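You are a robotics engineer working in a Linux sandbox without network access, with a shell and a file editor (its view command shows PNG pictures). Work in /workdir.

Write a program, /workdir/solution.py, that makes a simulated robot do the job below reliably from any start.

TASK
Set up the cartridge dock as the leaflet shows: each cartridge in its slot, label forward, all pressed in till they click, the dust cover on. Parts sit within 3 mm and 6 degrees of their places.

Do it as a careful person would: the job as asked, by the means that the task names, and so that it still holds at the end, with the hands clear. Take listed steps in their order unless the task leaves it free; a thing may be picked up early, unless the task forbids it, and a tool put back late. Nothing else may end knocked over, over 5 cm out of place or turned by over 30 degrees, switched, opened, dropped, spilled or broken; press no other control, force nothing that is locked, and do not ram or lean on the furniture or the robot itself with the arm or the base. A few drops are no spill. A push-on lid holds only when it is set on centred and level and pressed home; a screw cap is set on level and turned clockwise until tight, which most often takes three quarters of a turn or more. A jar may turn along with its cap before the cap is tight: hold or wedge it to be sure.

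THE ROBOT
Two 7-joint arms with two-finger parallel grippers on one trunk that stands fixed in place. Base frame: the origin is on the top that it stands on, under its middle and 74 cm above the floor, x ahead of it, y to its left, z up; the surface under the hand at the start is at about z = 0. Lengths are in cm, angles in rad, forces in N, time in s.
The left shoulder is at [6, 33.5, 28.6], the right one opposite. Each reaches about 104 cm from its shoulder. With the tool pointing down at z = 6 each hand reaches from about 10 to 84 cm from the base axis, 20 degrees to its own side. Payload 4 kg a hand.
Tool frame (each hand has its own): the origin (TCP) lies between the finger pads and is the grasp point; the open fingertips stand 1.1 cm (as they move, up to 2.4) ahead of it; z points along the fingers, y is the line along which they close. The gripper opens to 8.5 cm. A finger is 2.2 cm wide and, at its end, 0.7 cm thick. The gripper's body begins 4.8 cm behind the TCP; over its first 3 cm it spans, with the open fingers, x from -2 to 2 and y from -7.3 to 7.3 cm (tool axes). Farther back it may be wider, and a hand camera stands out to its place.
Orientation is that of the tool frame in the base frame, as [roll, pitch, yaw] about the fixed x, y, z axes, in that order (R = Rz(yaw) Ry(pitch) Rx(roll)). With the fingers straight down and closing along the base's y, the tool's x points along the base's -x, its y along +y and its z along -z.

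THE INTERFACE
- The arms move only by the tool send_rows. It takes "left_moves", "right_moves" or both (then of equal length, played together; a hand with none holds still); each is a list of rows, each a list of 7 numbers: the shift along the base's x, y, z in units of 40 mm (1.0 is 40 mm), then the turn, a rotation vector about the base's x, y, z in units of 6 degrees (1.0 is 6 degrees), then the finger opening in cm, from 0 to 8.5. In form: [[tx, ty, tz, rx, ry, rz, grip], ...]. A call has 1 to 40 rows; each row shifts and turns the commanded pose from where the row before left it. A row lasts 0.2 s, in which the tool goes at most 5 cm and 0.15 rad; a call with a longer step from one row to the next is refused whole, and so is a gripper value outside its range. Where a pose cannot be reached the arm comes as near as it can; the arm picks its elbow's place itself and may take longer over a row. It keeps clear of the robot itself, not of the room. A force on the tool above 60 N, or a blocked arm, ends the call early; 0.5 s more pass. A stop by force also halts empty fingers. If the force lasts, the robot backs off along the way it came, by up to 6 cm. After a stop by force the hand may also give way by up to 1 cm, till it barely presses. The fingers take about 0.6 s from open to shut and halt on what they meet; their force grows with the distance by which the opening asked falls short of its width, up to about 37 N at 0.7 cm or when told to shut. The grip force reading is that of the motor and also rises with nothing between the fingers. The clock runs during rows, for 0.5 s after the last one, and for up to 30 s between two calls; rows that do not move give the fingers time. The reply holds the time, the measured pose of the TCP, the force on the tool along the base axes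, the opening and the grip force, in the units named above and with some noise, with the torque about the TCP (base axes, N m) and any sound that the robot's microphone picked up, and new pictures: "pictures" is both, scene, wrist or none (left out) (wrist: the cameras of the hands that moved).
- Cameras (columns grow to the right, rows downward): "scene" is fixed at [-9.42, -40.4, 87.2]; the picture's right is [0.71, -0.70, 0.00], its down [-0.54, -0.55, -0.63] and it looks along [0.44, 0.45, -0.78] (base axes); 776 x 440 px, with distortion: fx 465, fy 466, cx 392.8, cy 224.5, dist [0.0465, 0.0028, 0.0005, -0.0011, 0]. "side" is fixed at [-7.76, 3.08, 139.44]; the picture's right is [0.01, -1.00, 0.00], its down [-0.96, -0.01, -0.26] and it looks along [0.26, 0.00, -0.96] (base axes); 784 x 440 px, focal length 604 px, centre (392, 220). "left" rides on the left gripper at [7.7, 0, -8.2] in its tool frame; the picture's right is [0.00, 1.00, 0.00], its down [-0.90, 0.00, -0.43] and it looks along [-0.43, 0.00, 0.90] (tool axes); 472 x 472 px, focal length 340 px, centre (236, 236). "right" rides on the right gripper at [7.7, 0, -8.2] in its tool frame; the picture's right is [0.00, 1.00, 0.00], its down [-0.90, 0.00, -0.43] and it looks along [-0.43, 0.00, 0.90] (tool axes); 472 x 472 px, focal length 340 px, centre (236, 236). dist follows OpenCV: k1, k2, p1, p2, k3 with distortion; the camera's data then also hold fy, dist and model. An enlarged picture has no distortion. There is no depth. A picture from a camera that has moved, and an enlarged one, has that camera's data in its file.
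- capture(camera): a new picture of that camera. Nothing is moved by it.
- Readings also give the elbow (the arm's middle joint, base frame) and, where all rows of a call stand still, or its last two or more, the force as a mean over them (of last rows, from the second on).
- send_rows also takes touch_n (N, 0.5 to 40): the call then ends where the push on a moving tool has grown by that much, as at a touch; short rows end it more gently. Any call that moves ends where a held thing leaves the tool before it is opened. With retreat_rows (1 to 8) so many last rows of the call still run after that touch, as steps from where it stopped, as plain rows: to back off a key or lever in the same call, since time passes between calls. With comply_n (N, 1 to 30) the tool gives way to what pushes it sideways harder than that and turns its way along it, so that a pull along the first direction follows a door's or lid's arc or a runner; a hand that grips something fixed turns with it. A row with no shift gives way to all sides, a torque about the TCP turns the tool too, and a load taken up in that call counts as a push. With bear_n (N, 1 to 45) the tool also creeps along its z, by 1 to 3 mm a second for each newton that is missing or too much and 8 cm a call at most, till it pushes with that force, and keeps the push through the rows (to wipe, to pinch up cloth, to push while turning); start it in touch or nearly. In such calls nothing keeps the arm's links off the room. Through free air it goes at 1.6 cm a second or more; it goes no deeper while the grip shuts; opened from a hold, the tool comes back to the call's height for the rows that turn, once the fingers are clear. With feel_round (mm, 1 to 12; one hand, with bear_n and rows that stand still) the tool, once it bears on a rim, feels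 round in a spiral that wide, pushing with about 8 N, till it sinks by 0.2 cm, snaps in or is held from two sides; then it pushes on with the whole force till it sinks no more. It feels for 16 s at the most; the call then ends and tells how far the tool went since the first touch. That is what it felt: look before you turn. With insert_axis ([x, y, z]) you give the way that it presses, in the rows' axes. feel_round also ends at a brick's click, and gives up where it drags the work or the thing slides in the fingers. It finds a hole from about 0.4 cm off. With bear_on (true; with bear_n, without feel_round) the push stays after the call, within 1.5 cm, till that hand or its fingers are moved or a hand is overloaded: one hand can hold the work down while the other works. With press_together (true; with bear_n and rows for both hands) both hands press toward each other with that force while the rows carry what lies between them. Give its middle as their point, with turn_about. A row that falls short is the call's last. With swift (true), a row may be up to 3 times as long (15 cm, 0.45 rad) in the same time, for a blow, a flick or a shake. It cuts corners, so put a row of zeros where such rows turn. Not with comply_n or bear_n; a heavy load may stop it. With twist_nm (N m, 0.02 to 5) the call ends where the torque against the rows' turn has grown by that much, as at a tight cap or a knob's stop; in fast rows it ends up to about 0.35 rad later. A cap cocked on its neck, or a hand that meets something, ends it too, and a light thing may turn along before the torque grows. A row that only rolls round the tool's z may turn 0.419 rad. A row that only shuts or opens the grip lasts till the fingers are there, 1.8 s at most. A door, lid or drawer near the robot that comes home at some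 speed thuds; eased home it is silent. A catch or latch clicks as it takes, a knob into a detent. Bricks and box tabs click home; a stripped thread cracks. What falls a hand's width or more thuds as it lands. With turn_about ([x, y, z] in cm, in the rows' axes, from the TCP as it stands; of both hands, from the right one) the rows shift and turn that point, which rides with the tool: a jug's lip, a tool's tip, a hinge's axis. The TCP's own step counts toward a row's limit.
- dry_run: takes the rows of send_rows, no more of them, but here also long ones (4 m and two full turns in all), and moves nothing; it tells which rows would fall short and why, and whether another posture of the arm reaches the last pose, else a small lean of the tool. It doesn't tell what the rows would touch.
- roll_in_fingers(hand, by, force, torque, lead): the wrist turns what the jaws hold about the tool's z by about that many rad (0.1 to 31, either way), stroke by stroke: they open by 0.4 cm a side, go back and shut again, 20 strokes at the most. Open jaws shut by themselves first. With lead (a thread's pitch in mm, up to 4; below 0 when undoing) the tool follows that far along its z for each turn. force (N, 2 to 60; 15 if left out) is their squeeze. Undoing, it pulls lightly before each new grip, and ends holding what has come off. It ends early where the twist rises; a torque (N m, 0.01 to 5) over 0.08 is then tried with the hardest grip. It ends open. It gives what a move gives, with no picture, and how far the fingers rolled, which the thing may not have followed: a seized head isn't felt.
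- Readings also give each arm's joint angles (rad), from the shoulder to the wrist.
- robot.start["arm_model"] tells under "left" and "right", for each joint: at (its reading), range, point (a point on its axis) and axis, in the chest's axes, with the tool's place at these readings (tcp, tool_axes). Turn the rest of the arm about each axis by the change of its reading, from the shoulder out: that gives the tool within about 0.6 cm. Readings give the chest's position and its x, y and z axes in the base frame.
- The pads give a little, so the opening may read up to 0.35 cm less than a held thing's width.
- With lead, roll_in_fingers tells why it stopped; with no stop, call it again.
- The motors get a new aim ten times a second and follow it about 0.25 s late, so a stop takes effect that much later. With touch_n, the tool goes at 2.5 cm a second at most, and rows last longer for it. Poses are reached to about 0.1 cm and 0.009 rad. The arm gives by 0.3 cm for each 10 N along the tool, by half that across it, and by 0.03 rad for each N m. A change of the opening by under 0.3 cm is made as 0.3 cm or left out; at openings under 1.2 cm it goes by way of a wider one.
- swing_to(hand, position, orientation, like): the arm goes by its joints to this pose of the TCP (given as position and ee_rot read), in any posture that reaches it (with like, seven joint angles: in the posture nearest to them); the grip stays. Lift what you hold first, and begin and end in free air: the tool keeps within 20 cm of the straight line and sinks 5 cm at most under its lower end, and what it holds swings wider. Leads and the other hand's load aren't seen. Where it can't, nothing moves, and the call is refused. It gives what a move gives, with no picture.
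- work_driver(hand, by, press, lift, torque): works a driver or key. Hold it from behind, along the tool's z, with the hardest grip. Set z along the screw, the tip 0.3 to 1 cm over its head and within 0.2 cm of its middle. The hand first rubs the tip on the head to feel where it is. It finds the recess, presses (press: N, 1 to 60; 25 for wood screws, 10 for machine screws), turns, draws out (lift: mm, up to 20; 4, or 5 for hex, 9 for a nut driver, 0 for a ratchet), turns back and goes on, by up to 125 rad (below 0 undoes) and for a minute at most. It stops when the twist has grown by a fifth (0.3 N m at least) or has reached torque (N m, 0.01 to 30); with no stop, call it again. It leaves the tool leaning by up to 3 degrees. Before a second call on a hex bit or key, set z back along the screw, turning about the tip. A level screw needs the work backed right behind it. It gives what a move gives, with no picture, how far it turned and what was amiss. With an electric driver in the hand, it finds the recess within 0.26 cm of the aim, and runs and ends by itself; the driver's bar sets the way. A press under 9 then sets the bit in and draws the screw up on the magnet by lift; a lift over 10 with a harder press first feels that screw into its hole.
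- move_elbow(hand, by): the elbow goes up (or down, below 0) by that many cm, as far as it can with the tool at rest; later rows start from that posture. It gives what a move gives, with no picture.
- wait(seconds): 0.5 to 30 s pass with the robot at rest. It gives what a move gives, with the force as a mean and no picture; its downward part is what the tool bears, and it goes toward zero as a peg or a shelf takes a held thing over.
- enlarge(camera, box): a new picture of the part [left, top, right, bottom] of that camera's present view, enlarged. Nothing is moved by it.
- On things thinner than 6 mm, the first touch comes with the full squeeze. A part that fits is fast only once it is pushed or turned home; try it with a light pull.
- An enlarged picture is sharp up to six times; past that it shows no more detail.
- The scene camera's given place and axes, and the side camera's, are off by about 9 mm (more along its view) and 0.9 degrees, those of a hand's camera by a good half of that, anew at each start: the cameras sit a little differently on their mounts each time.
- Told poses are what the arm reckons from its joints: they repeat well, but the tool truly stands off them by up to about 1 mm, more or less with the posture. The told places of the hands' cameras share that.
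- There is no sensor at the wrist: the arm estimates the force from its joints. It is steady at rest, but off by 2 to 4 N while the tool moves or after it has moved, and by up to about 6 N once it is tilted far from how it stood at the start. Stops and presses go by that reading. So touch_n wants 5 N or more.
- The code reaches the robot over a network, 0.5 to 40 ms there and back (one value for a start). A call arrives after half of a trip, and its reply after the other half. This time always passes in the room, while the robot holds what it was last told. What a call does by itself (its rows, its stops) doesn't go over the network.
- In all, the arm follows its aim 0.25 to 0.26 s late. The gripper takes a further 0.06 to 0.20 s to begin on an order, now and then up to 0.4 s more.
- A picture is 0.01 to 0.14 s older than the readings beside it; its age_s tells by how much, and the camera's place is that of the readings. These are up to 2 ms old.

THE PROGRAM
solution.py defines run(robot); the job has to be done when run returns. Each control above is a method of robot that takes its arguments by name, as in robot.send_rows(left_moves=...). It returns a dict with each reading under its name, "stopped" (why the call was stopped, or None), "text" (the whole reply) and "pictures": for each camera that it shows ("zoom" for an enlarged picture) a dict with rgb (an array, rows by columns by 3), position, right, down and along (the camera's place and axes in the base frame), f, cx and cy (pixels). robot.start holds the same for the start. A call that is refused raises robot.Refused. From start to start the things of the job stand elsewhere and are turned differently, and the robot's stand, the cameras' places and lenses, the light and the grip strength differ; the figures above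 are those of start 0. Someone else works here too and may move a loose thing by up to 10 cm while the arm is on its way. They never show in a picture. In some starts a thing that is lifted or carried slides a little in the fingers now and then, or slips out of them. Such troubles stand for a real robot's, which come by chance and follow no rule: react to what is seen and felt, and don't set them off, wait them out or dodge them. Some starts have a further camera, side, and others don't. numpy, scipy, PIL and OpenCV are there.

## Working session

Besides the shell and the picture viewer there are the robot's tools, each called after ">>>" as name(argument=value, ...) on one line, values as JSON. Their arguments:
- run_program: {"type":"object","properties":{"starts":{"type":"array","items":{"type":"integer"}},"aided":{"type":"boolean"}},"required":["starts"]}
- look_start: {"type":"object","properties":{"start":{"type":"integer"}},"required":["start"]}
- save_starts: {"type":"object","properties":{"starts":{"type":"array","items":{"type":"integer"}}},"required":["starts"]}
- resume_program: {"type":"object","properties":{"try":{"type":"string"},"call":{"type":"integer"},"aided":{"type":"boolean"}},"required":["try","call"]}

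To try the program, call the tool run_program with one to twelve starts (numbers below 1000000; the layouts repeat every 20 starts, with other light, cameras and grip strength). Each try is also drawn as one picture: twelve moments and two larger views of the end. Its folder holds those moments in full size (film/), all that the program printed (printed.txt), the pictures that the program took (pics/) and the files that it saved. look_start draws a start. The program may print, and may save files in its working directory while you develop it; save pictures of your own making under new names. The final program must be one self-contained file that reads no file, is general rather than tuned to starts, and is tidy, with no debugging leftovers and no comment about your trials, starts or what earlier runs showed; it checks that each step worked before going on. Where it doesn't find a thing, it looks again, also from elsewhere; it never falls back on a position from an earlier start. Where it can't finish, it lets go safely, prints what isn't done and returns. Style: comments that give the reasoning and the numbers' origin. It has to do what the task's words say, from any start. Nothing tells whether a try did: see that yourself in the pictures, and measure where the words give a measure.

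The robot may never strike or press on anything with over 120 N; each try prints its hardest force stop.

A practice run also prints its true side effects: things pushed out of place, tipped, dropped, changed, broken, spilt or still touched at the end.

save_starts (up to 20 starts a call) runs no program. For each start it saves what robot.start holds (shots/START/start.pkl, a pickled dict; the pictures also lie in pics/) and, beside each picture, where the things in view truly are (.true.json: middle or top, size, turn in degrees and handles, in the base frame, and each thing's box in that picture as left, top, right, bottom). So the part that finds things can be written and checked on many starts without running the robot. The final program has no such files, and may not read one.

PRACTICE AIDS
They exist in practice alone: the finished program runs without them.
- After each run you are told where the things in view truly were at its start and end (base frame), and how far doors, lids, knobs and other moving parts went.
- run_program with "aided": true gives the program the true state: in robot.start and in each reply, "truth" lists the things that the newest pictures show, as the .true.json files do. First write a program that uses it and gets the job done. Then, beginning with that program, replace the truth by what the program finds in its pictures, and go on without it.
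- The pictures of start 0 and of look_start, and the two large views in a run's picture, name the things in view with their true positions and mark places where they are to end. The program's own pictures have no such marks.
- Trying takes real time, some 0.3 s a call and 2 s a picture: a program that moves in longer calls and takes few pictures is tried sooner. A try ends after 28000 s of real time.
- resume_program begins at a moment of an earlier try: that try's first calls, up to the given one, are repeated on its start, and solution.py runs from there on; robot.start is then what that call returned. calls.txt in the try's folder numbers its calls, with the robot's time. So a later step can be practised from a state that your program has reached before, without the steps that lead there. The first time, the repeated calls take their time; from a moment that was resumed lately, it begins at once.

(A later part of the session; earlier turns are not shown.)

```bash
cd /workdir; cat src/00_head.py src/10_geom.py src/20_kin.py src/30_body.py src/40_arms.py
```

```text
"""Sets up the cartridge dock as its leaflet shows.

The leaflet's order is: the back row (purple, yellow, green), the front row (red, blue, orange), the link
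stick, the selector knob and the dust cover.

The hand cameras survey the table and are calibrated on the dock, anew with each picture that shows it. Each
part is then measured from close by, by fitting its model to the edges in three pictures, and taken by a grip
for which there is room. A part that lies down goes to the other hand, or is stood up on the board, so that it
can be pressed in from above with its label forward. Over the dock, the grip and the dock are measured once
more, and the part is let go only when it has clicked home. The dock is looked over before and after the cover
goes on. Whatever does not work out raises a Setback, after which the program looks again and goes on from the
state that it finds.
"""
import collections
import contextlib
import copy
import functools
import itertools

import cv2
import numpy as np
from scipy import ndimage
from scipy.spatial.distance import cdist
from scipy.spatial.transform import Rotation as Rot

# ----------------------------------------------------------------------------- geometry
# Poses are 4 x 4 matrices, lengths are in cm, and angles are in degrees unless they are joint angles.
X, Y, Z = np.eye(3)


def unit(v):
    v = np.asarray(v, float)
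    return v / (np.linalg.norm(v, axis=-1, keepdims=True) + 1e-12)


def cross(a, b):
    """As np.cross, which is slow on small arrays."""
    return a[..., [1, 2, 0]] * b[..., [2, 0, 1]] - a[..., [2, 0, 1]] * b[..., [1, 2, 0]]


def pose(R=None, p=(0, 0, 0)):
    T = np.eye(4)
    if R is not None:
        T[:3, :3] = R
    T[:3, 3] = p
    return T


def shift(v):
    return pose(None, v)


def turn(axis, degrees):
    return pose(Rot.from_rotvec(unit(axis) * np.radians(degrees)).as_matrix())


def twist(d):
    """A small change of pose: a shift in cm, then a rotation vector in rad."""
    return pose(Rot.from_rotvec(d[3:6]).as_matrix(), d[:3])


def frame(y, z, p=(0, 0, 0)):
    """The pose at p with this z axis and with its y axis as near to y as can be."""
    z = unit(z)
    x = unit(cross(y, z))
    return pose(np.column_stack([x, cross(z, x), z]), p)


def apply(T, points):
    return np.asarray(points, float) @ T[:3, :3].T + T[:3, 3]


def angle_between(a, b):
    return float(np.degrees(np.arccos(np.clip(unit(a) @ unit(b), -1, 1))))


def yaw_of(T):
    return float(np.degrees(np.arctan2(T[1, 0], T[0, 0])))


def apart(A, B):
    """How far two poses differ, in cm and in degrees."""
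    cosine = (np.trace(A[:3, :3].T @ B[:3, :3]) - 1) / 2
    return float(np.linalg.norm(A[:3, 3] - B[:3, 3])), float(np.degrees(np.arccos(np.clip(cosine, -1, 1))))


def circle(count):
    angles = np.arange(count) * 2 * np.pi / count
    return np.column_stack([np.cos(angles), np.sin(angles)])


def corners(centre, size):
    return np.array(centre, float) + np.array(list(itertools.product((-.5, .5), repeat=3))) * size


# ----------------------------------------------------------------------------- arm kinematics
class Chain:
    """One arm's kinematics, from the model that the robot tells; it works on many postures at once."""

    def __init__(self, model, chest):
        self.at = np.array(model["at"])
        self.low, self.high = np.array(model["range"]).T
        self.points = apply(chest, model["point"])
        self.axes = unit(model["axis"]) @ chest[:3, :3].T
        self.skews = cross(np.eye(3), self.axes[:, None])
        self.tool = chest @ pose(Rot.from_matrix(np.array(model["tool_axes"]).T).as_matrix(), model["tcp"])
        tool, joints, axes = (a[0] for a in self.forward(np.zeros((1, 7))))
        self.upright = tool[:3, :3]
        self.signs = np.sign(axes.sum(axis=1))
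        self.base = joints[0] * [1, 1, 0]
        self.shoulder = self.base + Z * joints[1, 2]
        self.upper, self.fore, self.hand = np.diff([joints[1, 2], joints[3, 2], joints[5, 2], tool[2, 3]])

    def forward(self, q):
        """The tool poses, joint places and joint axes of the postures q."""
        n = len(q)
        R, t = np.tile(np.eye(3), (n, 1, 1)), np.zeros((n, 3))
        joints, axes = np.empty((n, 7, 3)), np.empty((n, 7, 3))
        a = (q - self.at)[..., None, None]
        turns = np.eye(3) + np.sin(a) * self.skews + (1 - np.cos(a)) * (self.skews @ self.skews)
        for i, (point, axis) in enumerate(zip(self.points, self.axes)):
            joints[:, i], axes[:, i] = R @ point + t, R @ axis
            R = R @ turns[:, i]
            t = joints[:, i] - R @ point
        T = np.tile(np.eye(4), (n, 1, 1))
        T[:, :3, :3], T[:, :3, 3] = R, t
        return T @ self.tool, joints, axes

    def refine(self, q, goal, steps=6, turned=True):
        """Moves each posture the least way to its goal pose, or only to its place; also tells which ones arrive."""
        q = np.array(q, float)
        for step in range(steps + 1):
            T, joints, axes = self.forward(q)
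            # 30 cm of shift weigh as much as one radian, about the length of the hand.
            spin = cross(np.swapaxes(T[:, :3, :3], -1, -2), np.swapaxes(goal[..., :3, :3], -1, -2)).sum(axis=1) / 2
            error = np.hstack([(goal[..., :3, 3] - T[:, :3, 3]) / 30, spin * turned])
            if step == steps or np.all(np.abs(error) < 1e-4):
                break
            J = np.concatenate([cross(axes, T[:, None, :3, 3] - joints) / 30, axes * turned], axis=2)
            dq = (J @ np.linalg.solve(J.transpose(0, 2, 1) @ J + 1e-4 * np.eye(6), error[..., None]))[..., 0]
            q += dq / np.maximum(1, np.abs(dq).max(axis=1, keepdims=True) / 0.3)
        return q, np.linalg.norm(error, axis=1) < 0.002

    def slack(self, q):
        """How far the joints are from their stops; a nearly stretched elbow counts as a stop."""
        return np.minimum(np.minimum(q - self.low, self.high - q).min(axis=-1), q[..., 3] - 0.3)

    def solve(self, goal, swivels=(0, -20, 20, -40, 40, -60, 60, -80, 80)):
        """Postures for a tool pose: the closed form of an arm without offsets, then refined."""
        reach = goal[:3, 3] - self.hand * goal[:3, 2] - self.shoulder
        d, a, b = np.linalg.norm(reach), self.upper, self.fore
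        bend = np.arccos(np.clip((d * d - a * a - b * b) / (2 * a * b), -1, 1))
        if not 0.25 < bend < self.high[3]:
            return np.zeros((0, 7))
        along = reach / d
        side = unit(cross(Z, along))
        lift = np.arccos((a * a + d * d - b * b) / (2 * a * d))
        s = np.radians(swivels)[:, None]
        out = np.cos(s) * cross(along, side) + np.sin(s) * side
        up = np.cos(lift) * along + np.sin(lift) * out
        hinge = cross(out, along)
        upper = np.stack([cross(hinge, up), hinge, up], axis=2)
        wrist = (upper @ turn(Y, np.degrees(bend))[:3, :3]).transpose(0, 2, 1) @ goal[:3, :3] @ self.upright.T

        def zyz(R, sign):
            return np.column_stack([np.arctan2(sign * R[:, 1, 2], sign * R[:, 0, 2]),
                                    sign * np.arccos(np.clip(R[:, 2, 2], -1, 1)),
                                    np.arctan2(sign * R[:, 2, 1], -sign * R[:, 2, 0])])

        seeds = np.vstack([np.column_stack([zyz(upper, i), np.full(len(s), bend), zyz(wrist, j)])
                           for i in (1, -1) for j in (1, -1)]) * self.signs
        q, arrived = self.refine(seeds, goal)
        return q[arrived & (self.slack(q) > 0.05)]


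# ----------------------------------------------------------------------------- clearance
# What moves is a set of balls (x, y, z, radius); what stands still is a list of boxes (pose, size).
def tip_ahead(opening):
    """How far the fingertips stand ahead of the TCP: they ride on 5.7 cm links, 1.1 cm open, 2.4 cm shut."""
    return float(np.sqrt(5.7 ** 2 - (opening / 2 - 0.55) ** 2) - 3.28)


def string_of_balls(a, b, radius, count):
    return [[*p, radius] for p in np.linspace(a, b, count)]


FINGER_BALLS = 45      # each finger's share of hand_balls: 29 for its blade, then 16 for its links
FINGERTIPS = np.r_[0:6, FINGER_BALLS:FINGER_BALLS + 6]
COARSE = np.r_[6:FINGER_BALLS:2, FINGER_BALLS + 6:2 * FINGER_BALLS:2, 2 * FINGER_BALLS:105]     # enough for wide gaps


@functools.lru_cache(maxsize=None)
def hand_balls(opening):
    """The hand in its tool frame, traced from pictures that one hand took of the other."""
    y, tip = opening / 2, tip_ahead(opening)
    finger = [[x, y + dy, tip - 0.1, 0.1] for x in (-1, 0, 1) for dy in (0.1, 0.58)]
    finger += [[x, y + 0.34, tip - z, 0.34] for x in (-0.76, 0, 0.76) for z in (0.4, 1.0, 1.7, 2.5, 3.4)]
    finger += [[x, y + 0.9, tip - z, 0.42] for x in (-0.4, 0.4) for z in (1.1, 1.9, 2.8, 3.7)]
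    for x in (-1, 1):
        finger += string_of_balls((0.8 * x, y + 2.3, tip - 5.1), (0.8 * x, 5.7 + min(y, 2) / 3, -6.8 - y / 2), 0.75, 4)
        finger += string_of_balls((0.9 * x, y + 0.8, tip - 4.5), (1.3 * x, 1.3, -8.5), 0.75, 4)
    palm = [[0, -1, -6.7, 1.9], [0, 1, -6.7, 1.9], [0, -2.4, -8.6, 2.1], [0, 2.4, -8.6, 2.1], [-4.3, 0, -10, 2.3]]
    wrist = string_of_balls((0, 0, -12.5), (0, 0, -24.5), 4.1, 5)
    cameras = [[8, 0, -9.6, 2], [5.3, 0, -11.4, 1]] + string_of_balls((5.8, -3, -15.6), (5.8, 3, -15.6), 2.3, 3)
    return np.vstack([finger, np.array(finger) * [1, -1, 1, 1], palm, wrist, cameras])


def place_balls(T, balls):
    """The balls at each of the poses T."""
    centres = balls[:, :3] @ np.swapaxes(T[..., :3, :3], -1, -2) + T[..., None, :3, 3]
    return np.concatenate([centres, np.broadcast_to(balls[:, 3:], centres.shape[:-1] + (1,))], axis=-1)


def link_balls(joints):
    """Upper arm and forearm; their housings are 4.6 cm in radius and bulge to 6.2 cm at the joints."""
    shoulder, elbow, wrist = joints[:, None, 1], joints[:, None, 3], joints[:, None, 5]
    s = np.linspace(0, 1, 9)[:, None]
    centres = np.concatenate([shoulder + s * (elbow - shoulder), elbow + s[1:] * (wrist - elbow)], axis=1)
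    radii = np.array([6.2, 5.6, 5, 5, 5, 5, 5, 5.6, 6.2, 5.6, 5, 4.6, 4.4, 4.4, 4.6, 5.2, 5.8])
    return np.concatenate([centres, np.tile(radii[:, None], (len(joints), 1, 1))], axis=2)


def gap_to_boxes(balls, boxes):
    """For each set of balls, the least gap to any box; below 0 they overlap."""
    centres, distance = np.ascontiguousarray(balls[..., :3].reshape(-1, 3).T), 99.0
    for T, size in boxes:
        out = np.abs(T[:3, :3].T @ (centres - T[:3, 3:])) - np.reshape(size, (3, 1)) / 2
        distance = np.minimum(distance, np.sqrt((np.maximum(out, 0) ** 2).sum(axis=0)) + np.minimum(out.max(axis=0), 0))
    return (distance - balls[..., 3].ravel()).reshape(balls.shape[:-1]).min(axis=-1)


def gap_to_balls(balls, others):
    """For each set of balls, the least gap to any of the other balls."""
    distance = (cdist(others[:, :3], balls[..., :3].reshape(-1, 3)) - others[:, 3:]).min(axis=0)
    return (distance.reshape(balls.shape[:-1]) - balls[..., 3]).min(axis=-1)


def top_of(box):
    T, size = box
    return T[2, 3] + np.abs(T[2, :3]) @ size / 2


def as_balls(points, radius=0.0):
    points = np.atleast_2d(points)
    return np.concatenate([points, np.full(points.shape[:-1] + (1,), radius)], axis=-1)


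def block(x, y, z):
    """The upright box that spans these ranges."""
    return shift(np.mean([x, y, z], axis=1)), np.ptp([x, y, z], axis=1)


# The work cell round the robot's stand, at its tightest: the wall ahead, the wall on the right, the shelf
# with its lamp, and the foot of the camera mast between the arms.
TABLE = block((-50, 100), (-100, 100), (-20, 0))
ROOM = [block((69, 99), (-99, 99), (0, 199)), block((-99, 99), (-99, -61.5), (0, 199)),
        block((47, 99), (-99, 99), (72, 199)),
        block((-5, 5), (-5, 5), (0, 8)), block((-11, 7.5), (-2.8, 2.8), (7, 11.5))]
MAST = np.array(string_of_balls((-1, 0, 10), (-17, 0, 78), 2.6, 24))


# ----------------------------------------------------------------------------- moving the arms
LEVERS = np.array([60, 60, 36, 48, 30, 30, 15])     # about how far, in cm, a radian of each joint moves the hand


class Setback(Exception):
    """A step did not work out; the caller looks again and tries anew."""


class Refusal(Setback):
    """The robot refused a call, and nothing has moved."""


class Arm:
    """One arm: its readings, its last orders and what it holds."""

    def __init__(self, name, start):
        self.name = name
        self.side = 1 if name == "left" else -1
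        self.chain = Chain(start["arm_model"][name], pose(np.array(start["chest axes"]).T, start["chest position"]))
        self.foot = np.array(string_of_balls(self.chain.base + 2 * Z, self.chain.base + 24 * Z, 5.2, 9))
        self.opening = 8.5
        self.zeros = np.zeros(7)    # how far each joint truly stands off its reading
        self.mount = np.eye(4)      # from the camera's told pose to its true one
        self.white = np.ones(3)     # the colour that this camera shows for white
        self.held = None            # the part in the fingers
        self.pinch = None           # the faces by which it is held
        self.grip = None            # the tool's pose in that part's frame
        self.way_out = None         # the pose to back out to while the hand is among things
        self.other = None
        self.read(start)

    def read(self, reply):
        def value(key):
            return np.array(reply[f"{self.name}_{key}"], float)

        self.told = pose(Rot.from_euler("xyz", value("ee_rot")).as_matrix(), value("position"))
        self.q, self.gap = value("joint angles"), float(value("finger_gap"))
        self.place()

    def place(self):
        self.tool = self.error(self.q) @ self.told
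        if self.held:
            self.held.pose = self.tool @ np.linalg.inv(self.grip)

    def error(self, q):
        """What carries the hand from its told pose to its true one, in this posture."""
        true, told = self.chain.forward(np.array([q + self.zeros, q]))[0]
        return true @ np.linalg.inv(told)

    def balls(self, q=None, opening=None):
        """The links and the hand, in the postures q."""
        tool, joints, _ = self.chain.forward(self.q[None] if q is None else q)
        return link_balls(joints), place_balls(tool, hand_balls(round(self.gap if opening is None else opening, 1)))

    def body(self, q=None, opening=None):
        """All balls of the arm in one posture."""
        links, hand = self.balls(None if q is None else q[None], opening)
        return np.vstack([self.foot, links[0], hand[0]])

    def behind_fingers(self, q):
        """The arm without its fingers, for checks that have to come close to those."""
        links, hand = self.balls(q[None])
        return np.vstack([self.foot, links[0], hand[0, 2 * FINGER_BALLS:]])

    def load(self, q):
        tool = self.chain.forward(q)[0]
        return place_balls(tool @ np.linalg.inv(self.grip), self.held.balls)


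class Mover:
    """Plans and runs the arms' moves, clear of the room, of each other and of what is on the table."""

    def __init__(self, robot, obstacles):
        self.robot = robot
        self.obstacles = obstacles
        self.left, self.right = self.arms = [Arm(name, robot.start) for name in ("left", "right")]
        self.left.other, self.right.other = self.right, self.left
        self.random = np.random.default_rng(0)
        self.snaps = 0      # how often a latch has been heard

    def call(self, control, **arguments):
        try:
            reply = getattr(self.robot, control)(**arguments)
        except self.robot.Refused as refusal:
            raise Refusal(f"{control} was refused: {refusal}") from None
        if "left_position" in reply:
            for arm in self.arms:
                arm.read(reply)
            sounds = [line for line in reply["text"].splitlines() if line.startswith("heard")]
            self.snaps += any("snap" in line or "click" in line for line in sounds)
        for arm in self.arms:
            # The pads give by up to 0.35 cm; fingers that are closer still have lost their hold.
            if arm.held and arm.gap < arm.pinch.width - 0.4:
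                self.note_slip(arm)
        return reply

    def note_slip(self, arm):
        """Empty fingers shut fully. Those that don't have caught the part again, and must not open in mid-air."""
        part = arm.held
        arm.read(self.robot.wait(seconds=1.0))
        if arm.gap > 0.1:
            arm.pinch = copy.copy(arm.pinch)
            arm.pinch.width, part.trust = arm.gap, 0
            raise Setback(f"the {part.name} has shifted in the {arm.name} hand")
        arm.held, part.arm, part.pose, part.hint = None, None, None, part.pose[:3, 3] * [1, 1, 0] + 2 * Z
        raise Setback(f"the {part.name} slipped out of the {arm.name} hand")

    @staticmethod
    def rest_posture(arm):
        """Upper arm upright and hand high, so that the other hand reaches the table under it."""
        q = np.array([0.35 * arm.side, -0.3, 0, 1.5, 0, 1.6, 0]) * arm.chain.signs
        q[6] = np.clip(arm.q[6], -2.6, 2.6)
        if abs(arm.q[4]) > np.pi / 2:       # a wrist that is flipped over stays so
            q[4:6] = 2.9 * np.sign(arm.q[4]), -q[5]
        return q

    def room_gap(self, arm, q, other=None, opening=None):
        """The least gap between the arm and the room, the mast, its own foot or the other arm."""
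        links, hand = arm.balls(q, opening)
        hand = hand[:, COARSE]
        both = np.concatenate([links, hand], axis=1)
        around = np.vstack([MAST, arm.other.body() if other is None else other])
        own = [gap_to_balls(balls, np.vstack([arm.foot, upper])) for balls, upper in zip(hand, links[:, :7])]
        return np.min([gap_to_boxes(both, ROOM), gap_to_balls(both, around), own,
                       gap_to_boxes(links, self.obstacles(arm)) - 1], axis=0)

    def free_gap(self, arm, q, other=None, opening=None):
        """As room_gap, and the hand and its load have to clear the things on the table by 1 cm more."""
        boxes = self.obstacles(arm)
        gap = np.minimum(self.room_gap(arm, q, other, opening), gap_to_boxes(arm.balls(q, opening)[1], boxes) - 1)
        if arm.held:
            load = arm.load(q)
            around = np.vstack([MAST, arm.foot, arm.other.body() if other is None else other])
            gap = np.min([gap, gap_to_boxes(load, boxes + ROOM) - 0.5, gap_to_balls(load, around)], axis=0)
        return gap

    def effort(self, arm, q, start=None):
        """What a posture costs: the way there, joints near their stops and an upper arm that leans back."""
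        way = np.abs(q - (arm.q if start is None else start))
        return (way.max(axis=1) + 0.15 * way.sum(axis=1) + 6 * np.maximum(0.3 - arm.chain.slack(q), 0)
                + 4 * np.maximum(-q[:, 1] - 0.1, 0) + np.maximum(np.abs(q[:, 0]) - 1.5, 0))

    def posture(self, arm, goal, other=None, margin=2.5):
        """The cheapest posture in free air for a tool pose, with its cost, or None."""
        q = arm.chain.solve(goal)
        cost = self.effort(arm, q)
        for batch in np.array_split(np.argsort(cost)[:16], 4):
            if len(batch):
                free = batch[self.free_gap(arm, q[batch], other) > margin]
                if len(free):
                    return q[free[0]], cost[free[0]]
        return None

    def reach_in(self, arm, goal, away, opening, other=None, start=None, margin=0.8):
        """Postures for a straight move between goal and goal shifted by away: (outer, inner, cost) or None."""
        inner = arm.chain.solve(goal)
        inner = inner[np.argsort(self.effort(arm, inner, start))[:18]]
        if not len(inner):
            return None
        q, gap, sound = inner, self.room_gap(arm, inner, other, opening), np.ones(len(inner), bool)
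        for share in (1 / 3, 2 / 3, 1):
            before = q
            q, arrived = arm.chain.refine(q, shift(share * np.asarray(away)) @ goal, steps=4)
            sound &= arrived & (arm.chain.slack(q) > 0.06) & (np.abs(q - before).max(axis=1) < 0.35)
            gap = np.minimum(gap, self.room_gap(arm, q, other, opening))
        # The robot itself balks at about 1 cm from its own body, so gaps near that cost the most.
        cost = (self.effort(arm, q, start) + 0.7 * np.maximum(3 - gap, 0) + 4 * np.maximum(1.7 - gap, 0)
                + 6 * np.maximum(0.25 - arm.chain.slack(inner), 0))
        cost[~sound | (gap < margin)] = np.inf
        best = cost.argmin()
        return (q[best], inner[best], cost[best]) if np.isfinite(cost[best]) else None

    def low_ways(self, arm, goal):
        """Ways on which the fingertips go all but straight while the joints bring the hand round, the lowest first."""
        start, end = arm.chain.forward(np.array([arm.q, goal]))[0][:, :3, 3]
        count = int(max(np.abs(goal - arm.q).max() / 0.6, np.linalg.norm(end - start) / 10)) + 2
        share = np.linspace(0, 1, count + 1)[1:-1, None]
        arch = np.sin(np.pi * share)
        for attempt in range(120):
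            stray = self.random.normal(0, min(max(attempt - 4, 0) / 40, 1), 9)
            q = arm.q + share * (goal - arm.q) + arch * 0.5 * stray[:7]
            height = attempt % 5 * (1.5 + attempt / 50)
            places = start + share * (end - start) + arch * 4 * np.append(stray[7:], 0) + np.sqrt(arch) * height * Z
            q, arrived = arm.chain.refine(q, np.array([shift(place) for place in places]), turned=False)
            if arrived.all() and arm.chain.slack(q).min() > 0.08:
                yield [arm.q, *q, goal]

    def route(self, arm, goal):
        """Postures to pass through to the goal, or None.

        Where no plain way is free, two trees of free ways grow from the ends till they meet.
        """
        ends = list(zip((arm.q, goal), self.free_gap(arm, np.array([arm.q, goal]))))

        def advance(a, b):
            """The last free posture on the straight way from a to b; b itself if all of the way is free."""
            way = np.linspace(a, b, int(np.abs(b - a) @ LEVERS / 3) + 3)
            for first in range(1, len(way), 12):
                q = way[first:first + 12]
                # An end of the way may lie closer to things than the 2 cm that are kept in between.
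                need = np.min([np.minimum(gap - 0.3 + 2 * np.abs(q - end).max(axis=1), 2) for end, gap in ends], axis=0)
                blocked = self.free_gap(arm, q) < need
                if blocked.any():
                    return way[max(first + blocked.argmax() - 2, 0)]
            return b

        def grow(tree, target):
            """A tree is a list of ways from its root; the one that ends nearest to the target is carried on."""
            way = min(tree, key=lambda way: np.linalg.norm((way[-1] - target) * LEVERS))
            tree.append(way + [advance(way[-1], target)])
            return tree[-1]

        def shorten(way):
            last = next(i for i in range(len(way) - 1, 0, -1) if i == 1 or advance(way[0], way[i]) is way[i])
            return [way[0]] + (shorten(way[last:]) if last < len(way) - 1 else [way[-1]])

        def cost(way):
            height = arm.chain.forward(np.array(way))[0][:, 2, 3].max()
            return np.abs(np.diff(way, axis=0)).max(axis=1).sum() + 0.3 * len(way) + (height / 3 if arm.held else 0)

        # A load always goes low: what slips out then falls no more than a hand's length, and stays on the table.
        if not arm.held and advance(arm.q, goal) is goal:
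            return [arm.q, goal]
        for way in self.low_ways(arm, goal):
            if all(advance(a, b) is b for a, b in itertools.pairwise(way)):
                return way if arm.held else shorten(way)
        trees, found = ([[arm.q]], [[goal]]), []
        for attempt in range(400 if ends[1][1] > -1.5 else 0):
            side = attempt % 2
            target = arm.q + self.random.uniform() * (goal - arm.q)
            target += self.random.normal(0, min(0.2 + attempt / 150, 0.9), 7)
            first = grow(trees[side], np.clip(target, arm.chain.low + 0.1, arm.chain.high - 0.1))
            second = grow(trees[1 - side], first[-1])
            if second[-1] is first[-1]:
                found.append(shorten((first + second[-2::-1])[::1 - 2 * side]))
            if len(found) > 4:
                break
        return min(found, key=cost, default=None)

    def travel(self, arm, goal):
        """Goes by the joints to a posture, if there is a clear way. Tells whether it got there."""
        stops = self.route(arm, goal)
        return stops is not None and all(self.swing_leg(arm, a, b) for a, b in itertools.pairwise(stops))

    def swing(self, arm, goal):
        if not self.travel(arm, goal):
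            raise Setback(f"the {arm.name} arm finds no clear way")

    def swing_leg(self, arm, a, b):
        """One straight piece of a way by the joints. Tells whether the robot went along with it."""
        if np.abs(b - a).max() < 0.004:
            return True
        tools = arm.chain.forward(np.linspace(a, b, 9))[0]
        path = tools[:, :3, 3]
        # swing_to allows 20 cm of bulge and 5 cm of sag; well within that it goes straight by the joints.
        if (np.linalg.norm(path - np.linspace(path[0], path[-1], 9), axis=1).max() < 14
                and path[:, 2].min() > path[[0, -1], 2].min() - 3.5):
            try:
                reply = self.call("swing_to", hand=arm.name, position=path[-1].tolist(), like=b.tolist(),
                                  orientation=Rot.from_matrix(tools[-1, :3, :3]).as_euler("xyz").tolist())
                return self.arrived(arm, tools[-1], reply)
            except Refusal:     # it wants a wide berth round a load; short pieces of the way can go by rows
                if np.abs(b - a).max() < 0.2:
                    return self.arrived(arm, tools[-1], self.rows(arm, tools[-1]))
        return self.swing_leg(arm, a, (a + b) / 2) and self.swing_leg(arm, (a + b) / 2, b)

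    def rest(self, arm):
        if np.abs(arm.q - self.rest_posture(arm)).max() > 0.3:
            self.swing(arm, self.rest_posture(arm))

    def rows(self, arm, goal=None, opening=None, step=2.0, still=0, **options):
        """A straight move at step cm a row, then some still rows; gives the robot's reply."""
        goal = arm.tool if goal is None else goal
        arm.opening = arm.opening if opening is None else float(np.clip(opening, 0, 8.5))
        way = goal[:3, 3] - arm.tool[:3, 3]
        spin = np.degrees(Rot.from_matrix(goal[:3, :3] @ arm.tool[:3, :3].T).as_rotvec())
        count = int(min(np.ceil(max(np.linalg.norm(way) / step, np.linalg.norm(spin) / 5) - 1e-3), 40 - still))
        # A row counts shifts in units of 4 cm and turns in units of 6 degrees.
        moves = [[*(way / count / 4).tolist(), *(spin / count / 6).tolist(), arm.opening] for _ in range(count)]
        moves += [[0, 0, 0, 0, 0, 0, arm.opening]] * max(still, 1 - count)
        return self.call("send_rows", **{f"{arm.name}_moves": moves}, **options)

    def line(self, arm, goal, step=2.0, **options):
        """A straight move that has to arrive."""
        if not self.arrived(arm, goal, self.rows(arm, goal, step=step, **options)):
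            raise Setback(f"the {arm.name} hand fell short of its goal")

    @staticmethod
    def arrived(arm, goal, reply):
        distance, angle = apart(arm.tool, goal)
        if reply["stopped"] and distance > 0.45:
            raise Setback(f"the {arm.name} hand met something {distance:.1f} cm before its goal")
        return distance < 0.7 and angle < 4

    def fingers(self, arm, opening):
        if abs(opening - arm.opening) > 0.01:
            self.rows(arm, opening=opening, still=2)
```

```bash
cd /workdir; cat src/45_things.py src/90_work.py
```

```text
# ----------------------------------------------------------------------------- the things of the job
# All sizes were measured in enlarged hand-camera pictures and by closing the fingers on the parts.
class Solid:
    """A convex piece of a thing, in one material: a box with rounded edges, or a cylinder round z."""

    def __init__(self, centre, size, tone, bevel=0.0, cylinder=False):
        self.tone, self.size, self.cylinder = tone, np.array(size, float), cylinder
        self.box = shift(centre), self.size
        if cylinder:
            vertices = [(*p, z) for p in circle(32) * size[0] / 2 for z in (-size[2] / 2, size[2] / 2)]
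        else:
            signs, inner = corners((0, 0, 0), 2), corners((0, 0, 0), self.size - 2 * np.asarray(bevel))
            outwards = unit(list(itertools.product((0, 1), repeat=3))[1:])
            vertices = (inner[:, None] + signs[:, None] * outwards * bevel).reshape(-1, 3)
        self.vertices = np.unique(np.round(vertices, 4), axis=0) + centre
        # Spots on the surface, about half a centimetre apart; each normal is as long as its spot's area.
        spots, normals = [], []
        for axis, sign in itertools.product(range(3), (-1, 1)):
            counts = np.clip(np.round(self.size / 0.5), 1, 12).astype(int)
            counts[axis] = 1
            face = (np.indices(counts).reshape(3, -1).T + 0.5) / counts - 0.5
            face[:, axis] = sign / 2
            spots.append(face * self.size)
            normals += [sign * np.eye(3)[axis] * np.delete(self.size, axis).prod() / len(face)] * len(face)
        spots, normals = np.vstack(spots), np.array(normals)
        if cylinder:
            spots[:, :2] = unit(spots[:, :2]) * np.abs(spots[:, :2]).max(axis=1, keepdims=True)
            side = normals[:, 2] == 0
            normals[side, :2] = unit(spots[side, :2]) * np.linalg.norm(normals[side], axis=1, keepdims=True)
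        wanted = np.linalg.norm(normals, axis=1) > 0
        self.spots, self.normals = spots[wanted] + centre, normals[wanted]
        # Each face reaches to the middle of the rounding at its edges.
        self.faces = [(normal, corners(centre, self.size - 0.6 * np.asarray(bevel))[corners((0, 0, 0), 2) @ normal > 0])
                      for normal in (X, -X, Y, -Y, Z, -Z)]
        if cylinder:
            self.faces = [(normal, self.vertices[(self.vertices - centre) @ normal > 0]) for normal in (Z, -Z)]


QUARTER_TURNS = [pose(R) for R in Rot.create_group("O").as_matrix().round()]


class Thing:
    """A thing made of solids, the first being its body, and of flat marks on that body."""

    def __init__(self, name, solids, marks=(), outlined=1):
        self.name, self.solids, self.marks = name, solids, marks
        self.body = solids[0]
        self.outlined = solids[:outlined]       # the solids whose outlines give its pose
        for mark in marks:
            if mark.tone != "pit":
                bare = gap_to_boxes(as_balls(self.body.spots[:, None]), [mark.box]) > 0.15
                self.body.spots, self.body.normals = self.body.spots[bare], self.body.normals[bare]
        # The turns that leave the body's outline as it is; the other solids and the marks tell them apart.
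        size = self.body.size
        self.twins = np.array([T for T in QUARTER_TURNS if np.allclose(np.abs(T[:3, :3]) @ size, size)])
        self.vertices = np.vstack([solid.vertices for solid in solids])
        self.pose = None        # where it is believed to be
        self.views = []         # the pictures that this belief rests on

    def boxes(self, T=None, opaque=False):
        T = self.pose if T is None else T
        return [(T @ solid.box[0], solid.size) for solid in self.solids
                if solid.tone != "hole" and not (opaque and solid.tone == "glass")]

    def lowest(self, T):
        return (self.vertices @ np.swapaxes(T[..., 2:3, :3], -1, -2))[..., 0].min(axis=-1) + T[..., 2, 3]


BOARD_TOP, HOLDER_TOP, DECK = 0.9, 2.0, 4.3
# The dock's frame lies in the middle of its deck, with x to the back and y to the left.
SLOTS = [(x, 2.4 + y, 0) for x in (2.3, -2.3) for y in (5.4, 0, -5.4)]
LINK, SHAFT, RIM = (3.0, -9.4, 0), (-2.8, -9.4, 0), (0, 2.4, 0)


def make_dock():
    holes = [Solid(slot, (1.08, 3.48, 0), "hole") for slot in SLOTS] + [Solid(LINK, (0.53, 1.28, 0), "hole")]
    rim = [Solid(np.add(RIM, (5.05 * side, 0, 0.25)), (0.3, 17.9, 0.5), None) for side in (-1, 1)]
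    rim += [Solid(np.add(RIM, (0, 8.8 * side, 0.25)), (10.4, 0.3, 0.5), None) for side in (-1, 1)]
    # As the light falls, the white ends at the deck's top face or takes in its sides; so both are outlined.
    deck = [Solid((0, 0, -depth / 2), (12, 24, depth), "white", (0.9, 0.9, 0.05)) for depth in (0.1, 1.5)]
    return Thing("dock", [*deck, *holes, *rim, Solid((0, 0, -2.45), (12, 24, 1.9), None),
                          Solid(np.add(SHAFT, 0.6 * Z), (0.6, 0.6, 1.2), None)], outlined=9)


def make_board():
    return Thing("board", [Solid((0, 0, -BOARD_TOP / 2), (32, 66, BOARD_TOP), "board")])


def make_leaflet():
    """An A3 sheet on a stand; its frame lies in the middle of the foot of its face, with z up the face."""
    return Thing("leaflet", [Solid((0, 0, 14.85), (0, 42, 29.7), "white"), Solid((3.2, 0, 14.85), (6, 42, 29.7), None)])


def make_holder(size):
    return Thing("holder", [Solid((0, 0, (BOARD_TOP - HOLDER_TOP) / 2), (*size, HOLDER_TOP - BOARD_TOP), "black")])


class Pinch:
    """Two opposite faces of a part for the fingers to close on, with the grips (tool poses) that do so."""

    def __init__(self, T, section, width, cost=0):
        """T lies midway between the faces, with y across them; section is their size along its x and z."""
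        self.width, self.area, self.cost = width, section[0] * section[1], cost
        counts = np.ceil(np.array(section) / 0.25).astype(int)
        cells = ((np.indices(counts).reshape(2, -1).T + 0.5) / counts - 0.5) * section
        self.spots = apply(T, np.insert(cells, 1, 0, axis=1))
        grips = []
        for angle in range(0, 360, 15):
            R = turn(Y, angle)
            across, deep = np.abs(R[:3:2, :3:2]) @ section / 2
            reach = int((across + 0.4) / 0.5)
            grips += [T @ R @ shift((i * 0.5, 0, depth - deep - tip_ahead(width)))
                      for i in range(-reach, reach + 1) for depth in (0.45, 0.7, 1.0, 1.3, 1.7, 2.1, 2.5)]
        grips = np.vstack([grips, grips @ turn(Z, 180)])
        self.grips = grips[self.contact(grips)[0] > 0.25]

    def contact(self, grips):
        """For each grip: the area under a pad (2.2 by 3.7 cm) as a share of a good one, and that area's middle.

        An area to one side of the pad counts for less, since the part may turn out of the fingers there.
        """
        local = (self.spots - grips[:, None, :3, 3]) @ grips[:, :3, :3]
        under = (np.abs(local[..., 0]) < 1.1) & (np.abs(local[..., 2] - tip_ahead(self.width) + 1.9) < 1.8)
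        share = np.minimum(under.mean(axis=1) * self.area / min(self.area, 4), 1)
        weights = under / np.maximum(under.sum(axis=1, keepdims=True), 1)
        return share * (1 - 0.4 * np.abs((weights * local[..., 0]).sum(axis=1))), weights @ self.spots


class Part(Thing):
    """A thing that goes on to the dock. Its frame lies in the middle of its body and is turned as in the dock."""

    def __init__(self, name, solids, marks, outlined, pinches, place, travel,
                 turns=(0,), clicks=True, shows_to="other"):
        super().__init__(name, solids, marks, outlined)
        self.pinches, self.clicks = pinches, clicks
        # Which hand's camera can measure it between the fingers. Those hide the knob from the side and the
        # stick altogether, while the hand's own camera sees the flat things too much edge-on.
        self.shows_to = shows_to
        self.goals = [shift(place) @ turn(Z, angle) for angle in turns]     # in the dock's frame
        self.travel = travel    # how far it sinks from the first touch till it is home
        self.middle = (self.vertices.min(axis=0) + self.vertices.max(axis=0)) / 2
        self.balls = np.array([
            [*(T[:3, 3] + size * share), 0.5] for T, size in self.boxes(np.eye(4))
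            for share in itertools.product(*(np.linspace(-0.5, 0.5, int(n / 2.5) + 2) for n in size))])
        self.hint = None        # where to look first while its pose is not known
        self.doubted = None     # the last pose at which a picture failed to show it
        self.arm = None         # the arm that holds it
        self.seat = None        # its pose in the dock's frame, once it is home
        self.misses = 0         # presses that did not bring it home
        self.setbacks = 0
        self.trust = 0          # how many more setbacks it takes till its grip is given up
        self.snaps = 0          # how often a latch had been heard when it was last lifted


def plug_pinches(body, plug):
    """Across the faces, across the edges, or from the top to the plug's end; 1.5 mm of each edge is rounded."""
    x, y, z = body
    return [Pinch(turn(Z, 90), (y - 0.3, z - 0.3), x), Pinch(np.eye(4), (x - 0.3, z - 0.3), y),
            Pinch(shift(-plug[2] / 2 * Z) @ turn(X, 90), plug[:2], z + plug[2], cost=3)]


def make_parts():
    """The parts in the leaflet's order: the back row, the front row, the link stick, the knob, the cover."""
    parts = []
    body, plug = (1.6, 4.2, 4.2), (1.0, 3.4, 1.4)
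    pinches = plug_pinches(body, plug)
    for colour, slot in zip(("purple", "yellow", "green", "red", "blue", "orange"), SLOTS):
        label, strip = Solid((-0.8, 0, 0), (0, 3.4, 3.2), "pale"), Solid((-0.35, 0, 2.1), (0.4, 3.4, 0), "pale")
        parts.append(Part(colour + " cartridge", [Solid((0, 0, 0), body, colour, 0.15), Solid(-2.8 * Z, plug, "black")],
                          [label, strip], 2, pinches, slot + 2.1 * Z, 1.4))
    body, plug = (0.9, 1.8, 3.2), (0.45, 1.2, 1.4)
    parts.append(Part("link stick", [Solid((0, 0, 0), body, "pink", 0.15), Solid(-2.3 * Z, plug, "metal")], [], 1,
                      plug_pinches(body, plug), LINK + 1.6 * Z, 1.4, shows_to=None))
    # The knob has a round hole and no pointer, so it may go on at any turn.
    pinches = [Pinch(turn(Z, yaw), (0.8, 1.8), 2.7) for yaw in range(0, 180, 20)] + [Pinch(turn(X, 90), (2, 2), 1.8)]
    drum, hole = Solid((0, 0, 0), (2.7, 2.7, 1.8), "black", cylinder=True), Solid(-0.9 * Z, (0.4, 0.4, 0), "pit")
    parts.append(Part("knob", [drum], [hole], 1, pinches, SHAFT + 1.0 * Z, 1.1, range(0, 360, 20), shows_to="own"))
    # The cover's body is its handle; its clear box stands inside the dock's rim.
    solids = [Solid((0, 0, 0), (1.4, 3.6, 2), "black", 0.3), Solid(-3.4 * Z, (9.6, 17, 4.8), "glass")]
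    pinches = [Pinch(turn(Z, 90), (3.1, 1.7), 1.4), Pinch(np.eye(4), (0.9, 1.7), 3.6, cost=5)]
    parts.append(Part("dust cover", solids, [], 2, pinches, RIM + 5.8 * Z, 0.5, (0, 180), clicks=False))
    return parts



# ----------------------------------------------------------------------------- doing the job
TOUCH = 8       # N; the force reading is off by up to 4 N while the tool moves
PRESS = 25      # N; the latches take at less, and the fingers hold more
TRIES = 12      # setbacks allowed for each part


class Worker(Planner):
    """Brings the parts home one by one. Each step is chosen from the present state, so any step can be redone."""

    def hold(self, arm, part, pinch, grip):
        if part.arm:
            part.arm.held = None
        part.arm, arm.held, arm.pinch, arm.grip = arm, part, pinch, grip

    def let_go(self, arm):
        """Opens the fingers and backs out along them."""
        if arm.held:
            arm.held.arm, arm.held = None, None
        arm.way_out = backed(arm.tool, STANDOFF)
        self.fingers(arm, arm.pinch.width + PLAY)
        self.back_out(arm)

    def back_out(self, arm):
        if arm.way_out is not None:
            goal, arm.way_out = arm.way_out, None
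            self.rows(arm, goal, step=1.5)

    def take(self, arm, part, pinch, play, grip, other=None):
        """Goes in to a part, on the table or in the other hand, and closes the fingers on it."""
        tool = part.pose @ grip
        way = self.reach_in(arm, tool, -STANDOFF * tool[:3, 2], pinch.width + play, other, margin=0.5)
        if not way:
            raise Setback(f"the {arm.name} hand cannot reach the {part.name}")
        self.swing(arm, way[0])
        self.fingers(arm, pinch.width + play)
        arm.way_out = arm.tool
        for distance in (3.5, 3):
            view = self.snap(arm)
            if part.arm is None:
                self.confirm(part, view)
            elif part.shows_to == "other":
                self.measure_grip(part.arm, view, edge_on=True)
            # The table's height is known better than the part's, so the fingertips are kept off it.
            fingers = place_balls(part.pose @ grip, hand_balls(round(pinch.width, 1)))
            lift = shift(max(0.2 - gap_to_boxes(fingers, [TABLE, *self.scene.board.boxes()]), 0) * Z)
            tool = lift @ part.pose @ grip
            self.line(arm, backed(tool, distance), step=1.0, touch_n=TOUCH)
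        self.line(arm, tool, step=0.5, touch_n=TOUCH)
        # The pads centre and square the part, so only the depth that was reached counts.
        grip = np.linalg.solve(part.pose, backed(tool, (tool - arm.tool)[:3, 3] @ tool[:3, 2]))
        self.rows(arm, opening=0, still=3)
        if abs(arm.gap - pinch.width) > 0.35:
            gap = arm.gap
            self.fingers(arm, pinch.width + play)
            raise Setback(f"the fingers closed to {gap:.1f} cm instead of {pinch.width:.1f} cm")
        self.hold(arm, part, pinch, grip)

    def pick(self, part, plan):
        _, arm, pinch, play, grip = plan
        self.rest(arm.other)
        self.take(arm, part, pinch, play, grip)
        part.trust = 2 if part.shows_to else 1      # a grip that can be measured anew gets a second try
        arm.way_out = shift(STANDOFF * Z) @ arm.tool
        for goal in part.goals if part.clicks else ():
            # What already stands in its place is pressed again, not pulled: it may be latched after all.
            off = np.linalg.solve(self.scene.dock.pose @ goal, part.pose)
            if np.linalg.norm(off[:2, 3]) < 0.5 and off[2, 3] < part.travel + 0.3 and apart(off, np.eye(4))[1] < 12:
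                return self.press(arm, goal)
        if self.rows(arm, shift(2.5 * Z) @ arm.tool, step=0.5, touch_n=2 * TOUCH)["stopped"]:
            self.let_go(arm)
            raise Setback(f"the {part.name} did not come up")
        part.snaps = self.snaps
        self.line(arm, arm.way_out, step=1.5)
        arm.way_out = None

    def nudge(self, part, plan):
        arm, q, tool, push = plan
        self.rest(arm.other)
        self.swing(arm, q)
        self.fingers(arm, 0)
        arm.way_out = arm.tool
        self.line(arm, tool, step=0.5, touch_n=TOUCH)
        part.pose, part.hint = None, part.pose[:3, 3] + push
        self.rows(arm, shift(push) @ tool, step=0.4, touch_n=TOUCH)
        arm.way_out = backed(arm.tool, STANDOFF)
        self.back_out(arm)

    def fetch(self, part):
        """Picks a part up. If there is no room for that, sets a loose neighbour aside or pushes the part free."""
        self.locate(part)
        for other in self.scene.loose():
            if other.pose is None and other.hint is not None:
                with contextlib.suppress(Setback):
                    self.locate(other)
        if part.pose is None:
            return
        plan = self.plan_pick(part)
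        if plan:
            return self.pick(part, plan)
        others = [other for other in self.scene.loose() if other is not part and other.pose is not None]
        for other in sorted(others, key=lambda other: gap_to_boxes(as_balls(part.pose[:3, 3]), other.boxes()))[:3]:
            if self.plan_pick(part, without=(other,)):
                self.locate(other)
                if plan := self.plan_pick(other, aside=True):
                    self.pick(other, plan)
                    return self.set_down(other.arm, part.hint if part.pose is None else part.pose[:3, 3])
        if part.pose is None:
            return
        plan = self.plan_nudge(part)
        # The holders round it are looked for afresh, in case one of them was a shadow.
        self.scene.holders = [holder for holder in self.scene.holders if apart(holder.pose, part.pose)[0] > 8]
        if plan:
            self.nudge(part, plan)
        raise Setback(f"there was no room for the fingers round the {part.name}")

    def hand_over(self, giver, plan):
        (_, pinch, grip, q), part, taker = plan, giver.held, giver.other
        self.rest(taker)
        self.swing(giver, q)
        self.take(taker, part, pinch, PLAY, grip, giver.behind_fingers(giver.q))
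        taker.way_out = None
        self.let_go(giver)
        self.rest(giver)

    def set_down(self, arm, away_from=None):
        plan = self.plan_set_down(arm, away_from)
        if not plan:
            raise Setback(f"there is no place to set the {arm.held.name} down")
        self.rest(arm.other)
        self.swing(arm, plan[1])
        arm.way_out, tool = arm.tool, plan[0] @ arm.grip
        # A part that has shifted in the fingers may touch the ground early.
        self.rows(arm, shift(3 * Z) @ tool, step=1.0, touch_n=TOUCH)
        self.rows(arm, shift(-0.1 * Z) @ tool, step=0.3, touch_n=6)
        self.let_go(arm)

    def insert(self, arm, plan):
        (_, goal, q), part = plan, arm.held
        self.rest(arm.other)
        self.swing(arm, q)
        if part.shows_to == "other":
            self.look_at_grip(arm)
        view = self.snap(arm)
        if part.shows_to == "own":
            self.measure_grip(arm, view)
        if not view.shows_dock:
            planned = self.scene.dock.pose
            self.refind_dock()
            if apart(planned, self.scene.dock.pose)[0] > 0.5:
                return
            self.rest(arm.other)
            self.swing(arm, q)
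        if not np.isfinite(self.seating_cost(part, arm.pinch, arm.grip[None], goal)[0]):
            return
        tool = self.scene.dock.pose @ goal @ arm.grip
        arm.way_out = shift(STANDOFF * Z) @ tool
        self.line(arm, arm.way_out)
        self.line(arm, shift((part.travel + 1.5) * Z) @ tool, step=1.0, touch_n=TOUCH)
        self.line(arm, shift((part.travel + 0.4) * Z) @ tool, step=0.4, touch_n=TOUCH)
        self.press(arm, goal)

    def press(self, arm, goal):
        """Presses the part home, and lets go only if it went home."""
        part, before = arm.held, self.snaps

        def proud():
            return (part.pose - self.scene.dock.pose @ goal)[2, 3]

        def sink(beyond_home, step, force):
            self.rows(arm, shift(-(proud() + beyond_home) * Z) @ arm.tool, step=step, touch_n=force)

        self.scene.calibration.doubt_dock(0.1)
        sink(0.4, 0.2, TOUCH)
        # Only what stops at the mouth feels round for it; a part that is in already would drag the dock about.
        if proud() > max(part.travel - 0.4, part.travel / 2):
            self.rows(arm, still=2, bear_n=PRESS, feel_round=min(4 + 2 * part.misses, 8), insert_axis=[0, 0, -1])
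        # The arm gives by 0.75 cm under the press, and the part may have slid in the fingers.
        if proud() < part.travel - 0.15 and self.snaps == before:
            sink(1.3, 0.15, PRESS if part.clicks else 2 * TOUCH)
        # Without a click, a part is home only if it is down and has either no latch or has clicked before.
        if self.snaps == before and (proud() > 0.25 or (part.clicks and self.snaps == part.snaps)):
            part.misses += 1
            raise Setback(f"the {part.name} did not go home")
        part.seat = goal
        self.let_go(arm)
        self.scene.move_dock(self.scene.dock.pose)

    def check_dock(self):
        """Looks the dock over; a part that is not in its place counts as loose again."""
        views = self.inspect(self.scene.dock.pose[:3, 3] + 3 * Z, 26)
        if not any(view.shows_dock for view in views):
            self.refind_dock()
            views = self.inspect(self.scene.dock.pose[:3, 3] + 3 * Z, 26)
        seated = [part for part in self.scene.parts if part.seat is not None]
        covered = self.scene.cover in seated
        for part in seated[-1:] if covered else seated:
            # The cover's faint edges would cling to the dock's, so its fit starts from where it would sit on the rim.
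            start = shift(0.6 * Z) @ part.pose if covered else part.pose
            T = fit(part, start, views, (0.6, 0.4, 0.3, 0.2, 0.15), self.scene.blockers(part, part.pose))
            # A plug that is out of its latch stands 0.9 cm proud; a cover with one side on the rim, 0.25 cm.
            if apart(T, part.pose)[0] > (0.65 if part.clicks else 0.22) or self.scene.missing(part, views):
                part.seat, part.pose = None, T
                raise Setback(f"the {part.name} is not in its place")

    def step(self, part):
        """Does the next thing that this part needs."""
        for arm in self.arms:
            if arm.held and arm.held is not part:
                return self.set_down(arm)
        arm = part.arm
        if arm is None:
            # The last chance to check the other parts is before the cover comes over them.
            if part is self.scene.cover and part.pose is not None and apart(part.pose, self.scene.dock.pose)[0] > 20:
                self.check_dock()
            return self.fetch(part)
        if part.trust <= 0:
            return self.set_down(arm)
        direct = self.plan_seating(arm, part, arm.pinch, arm.grip)
        if not direct or direct[0] > HANDOVER + 3:
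            if meeting := self.plan_handover(arm):
                return self.hand_over(arm, meeting)
        return self.insert(arm, direct) if direct else self.set_down(arm)

    def recover(self):
        """Takes stock after a setback and brings both hands into free air."""
        self.call("wait", seconds=1.0)
        for arm in self.arms:
            self.back_out(arm)

    def attempt(self, action, *arguments):
        """Runs a step; tells whether it went through."""
        try:
            action(*arguments)
            return True
        except Setback as setback:
            print(f"Setback: {setback}.")
            with contextlib.suppress(Setback):
                self.recover()
            return False

    def work(self):
        if not any(self.attempt(self.get_bearings) for _ in range(3)):
            return
        for _ in range(150):
            part = next((part for part in self.scene.parts if part.seat is None), None)
            if part is None:
                if self.attempt(self.check_dock):
                    return
            elif not self.attempt(self.step, part):
                part.setbacks, part.trust = part.setbacks + 1, part.trust - 1
                if part.setbacks > TRIES:
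                    return

    def lower(self, arm):
        """The last resort: the held part goes straight down till it touches something."""
        self.rows(arm, shift(-arm.held.lowest(arm.held.pose) * Z) @ arm.tool, step=0.5, touch_n=6)
        self.let_go(arm)

    def finish(self):
        """Leaves nothing in the hands and both hands clear."""
        for arm in self.arms:
            for action in (self.set_down, self.set_down, self.lower):
                if arm.held:
                    self.attempt(action, arm)
            self.attempt(self.rest, arm)


def run(robot):
    worker = Worker(robot)
    try:
        worker.work()
    finally:
        worker.finish()
    undone = [part.name for part in worker.scene.parts if part.seat is None]
    print("Not done: " + ", ".join(undone) + "." if undone else "The dock is set up.")
```

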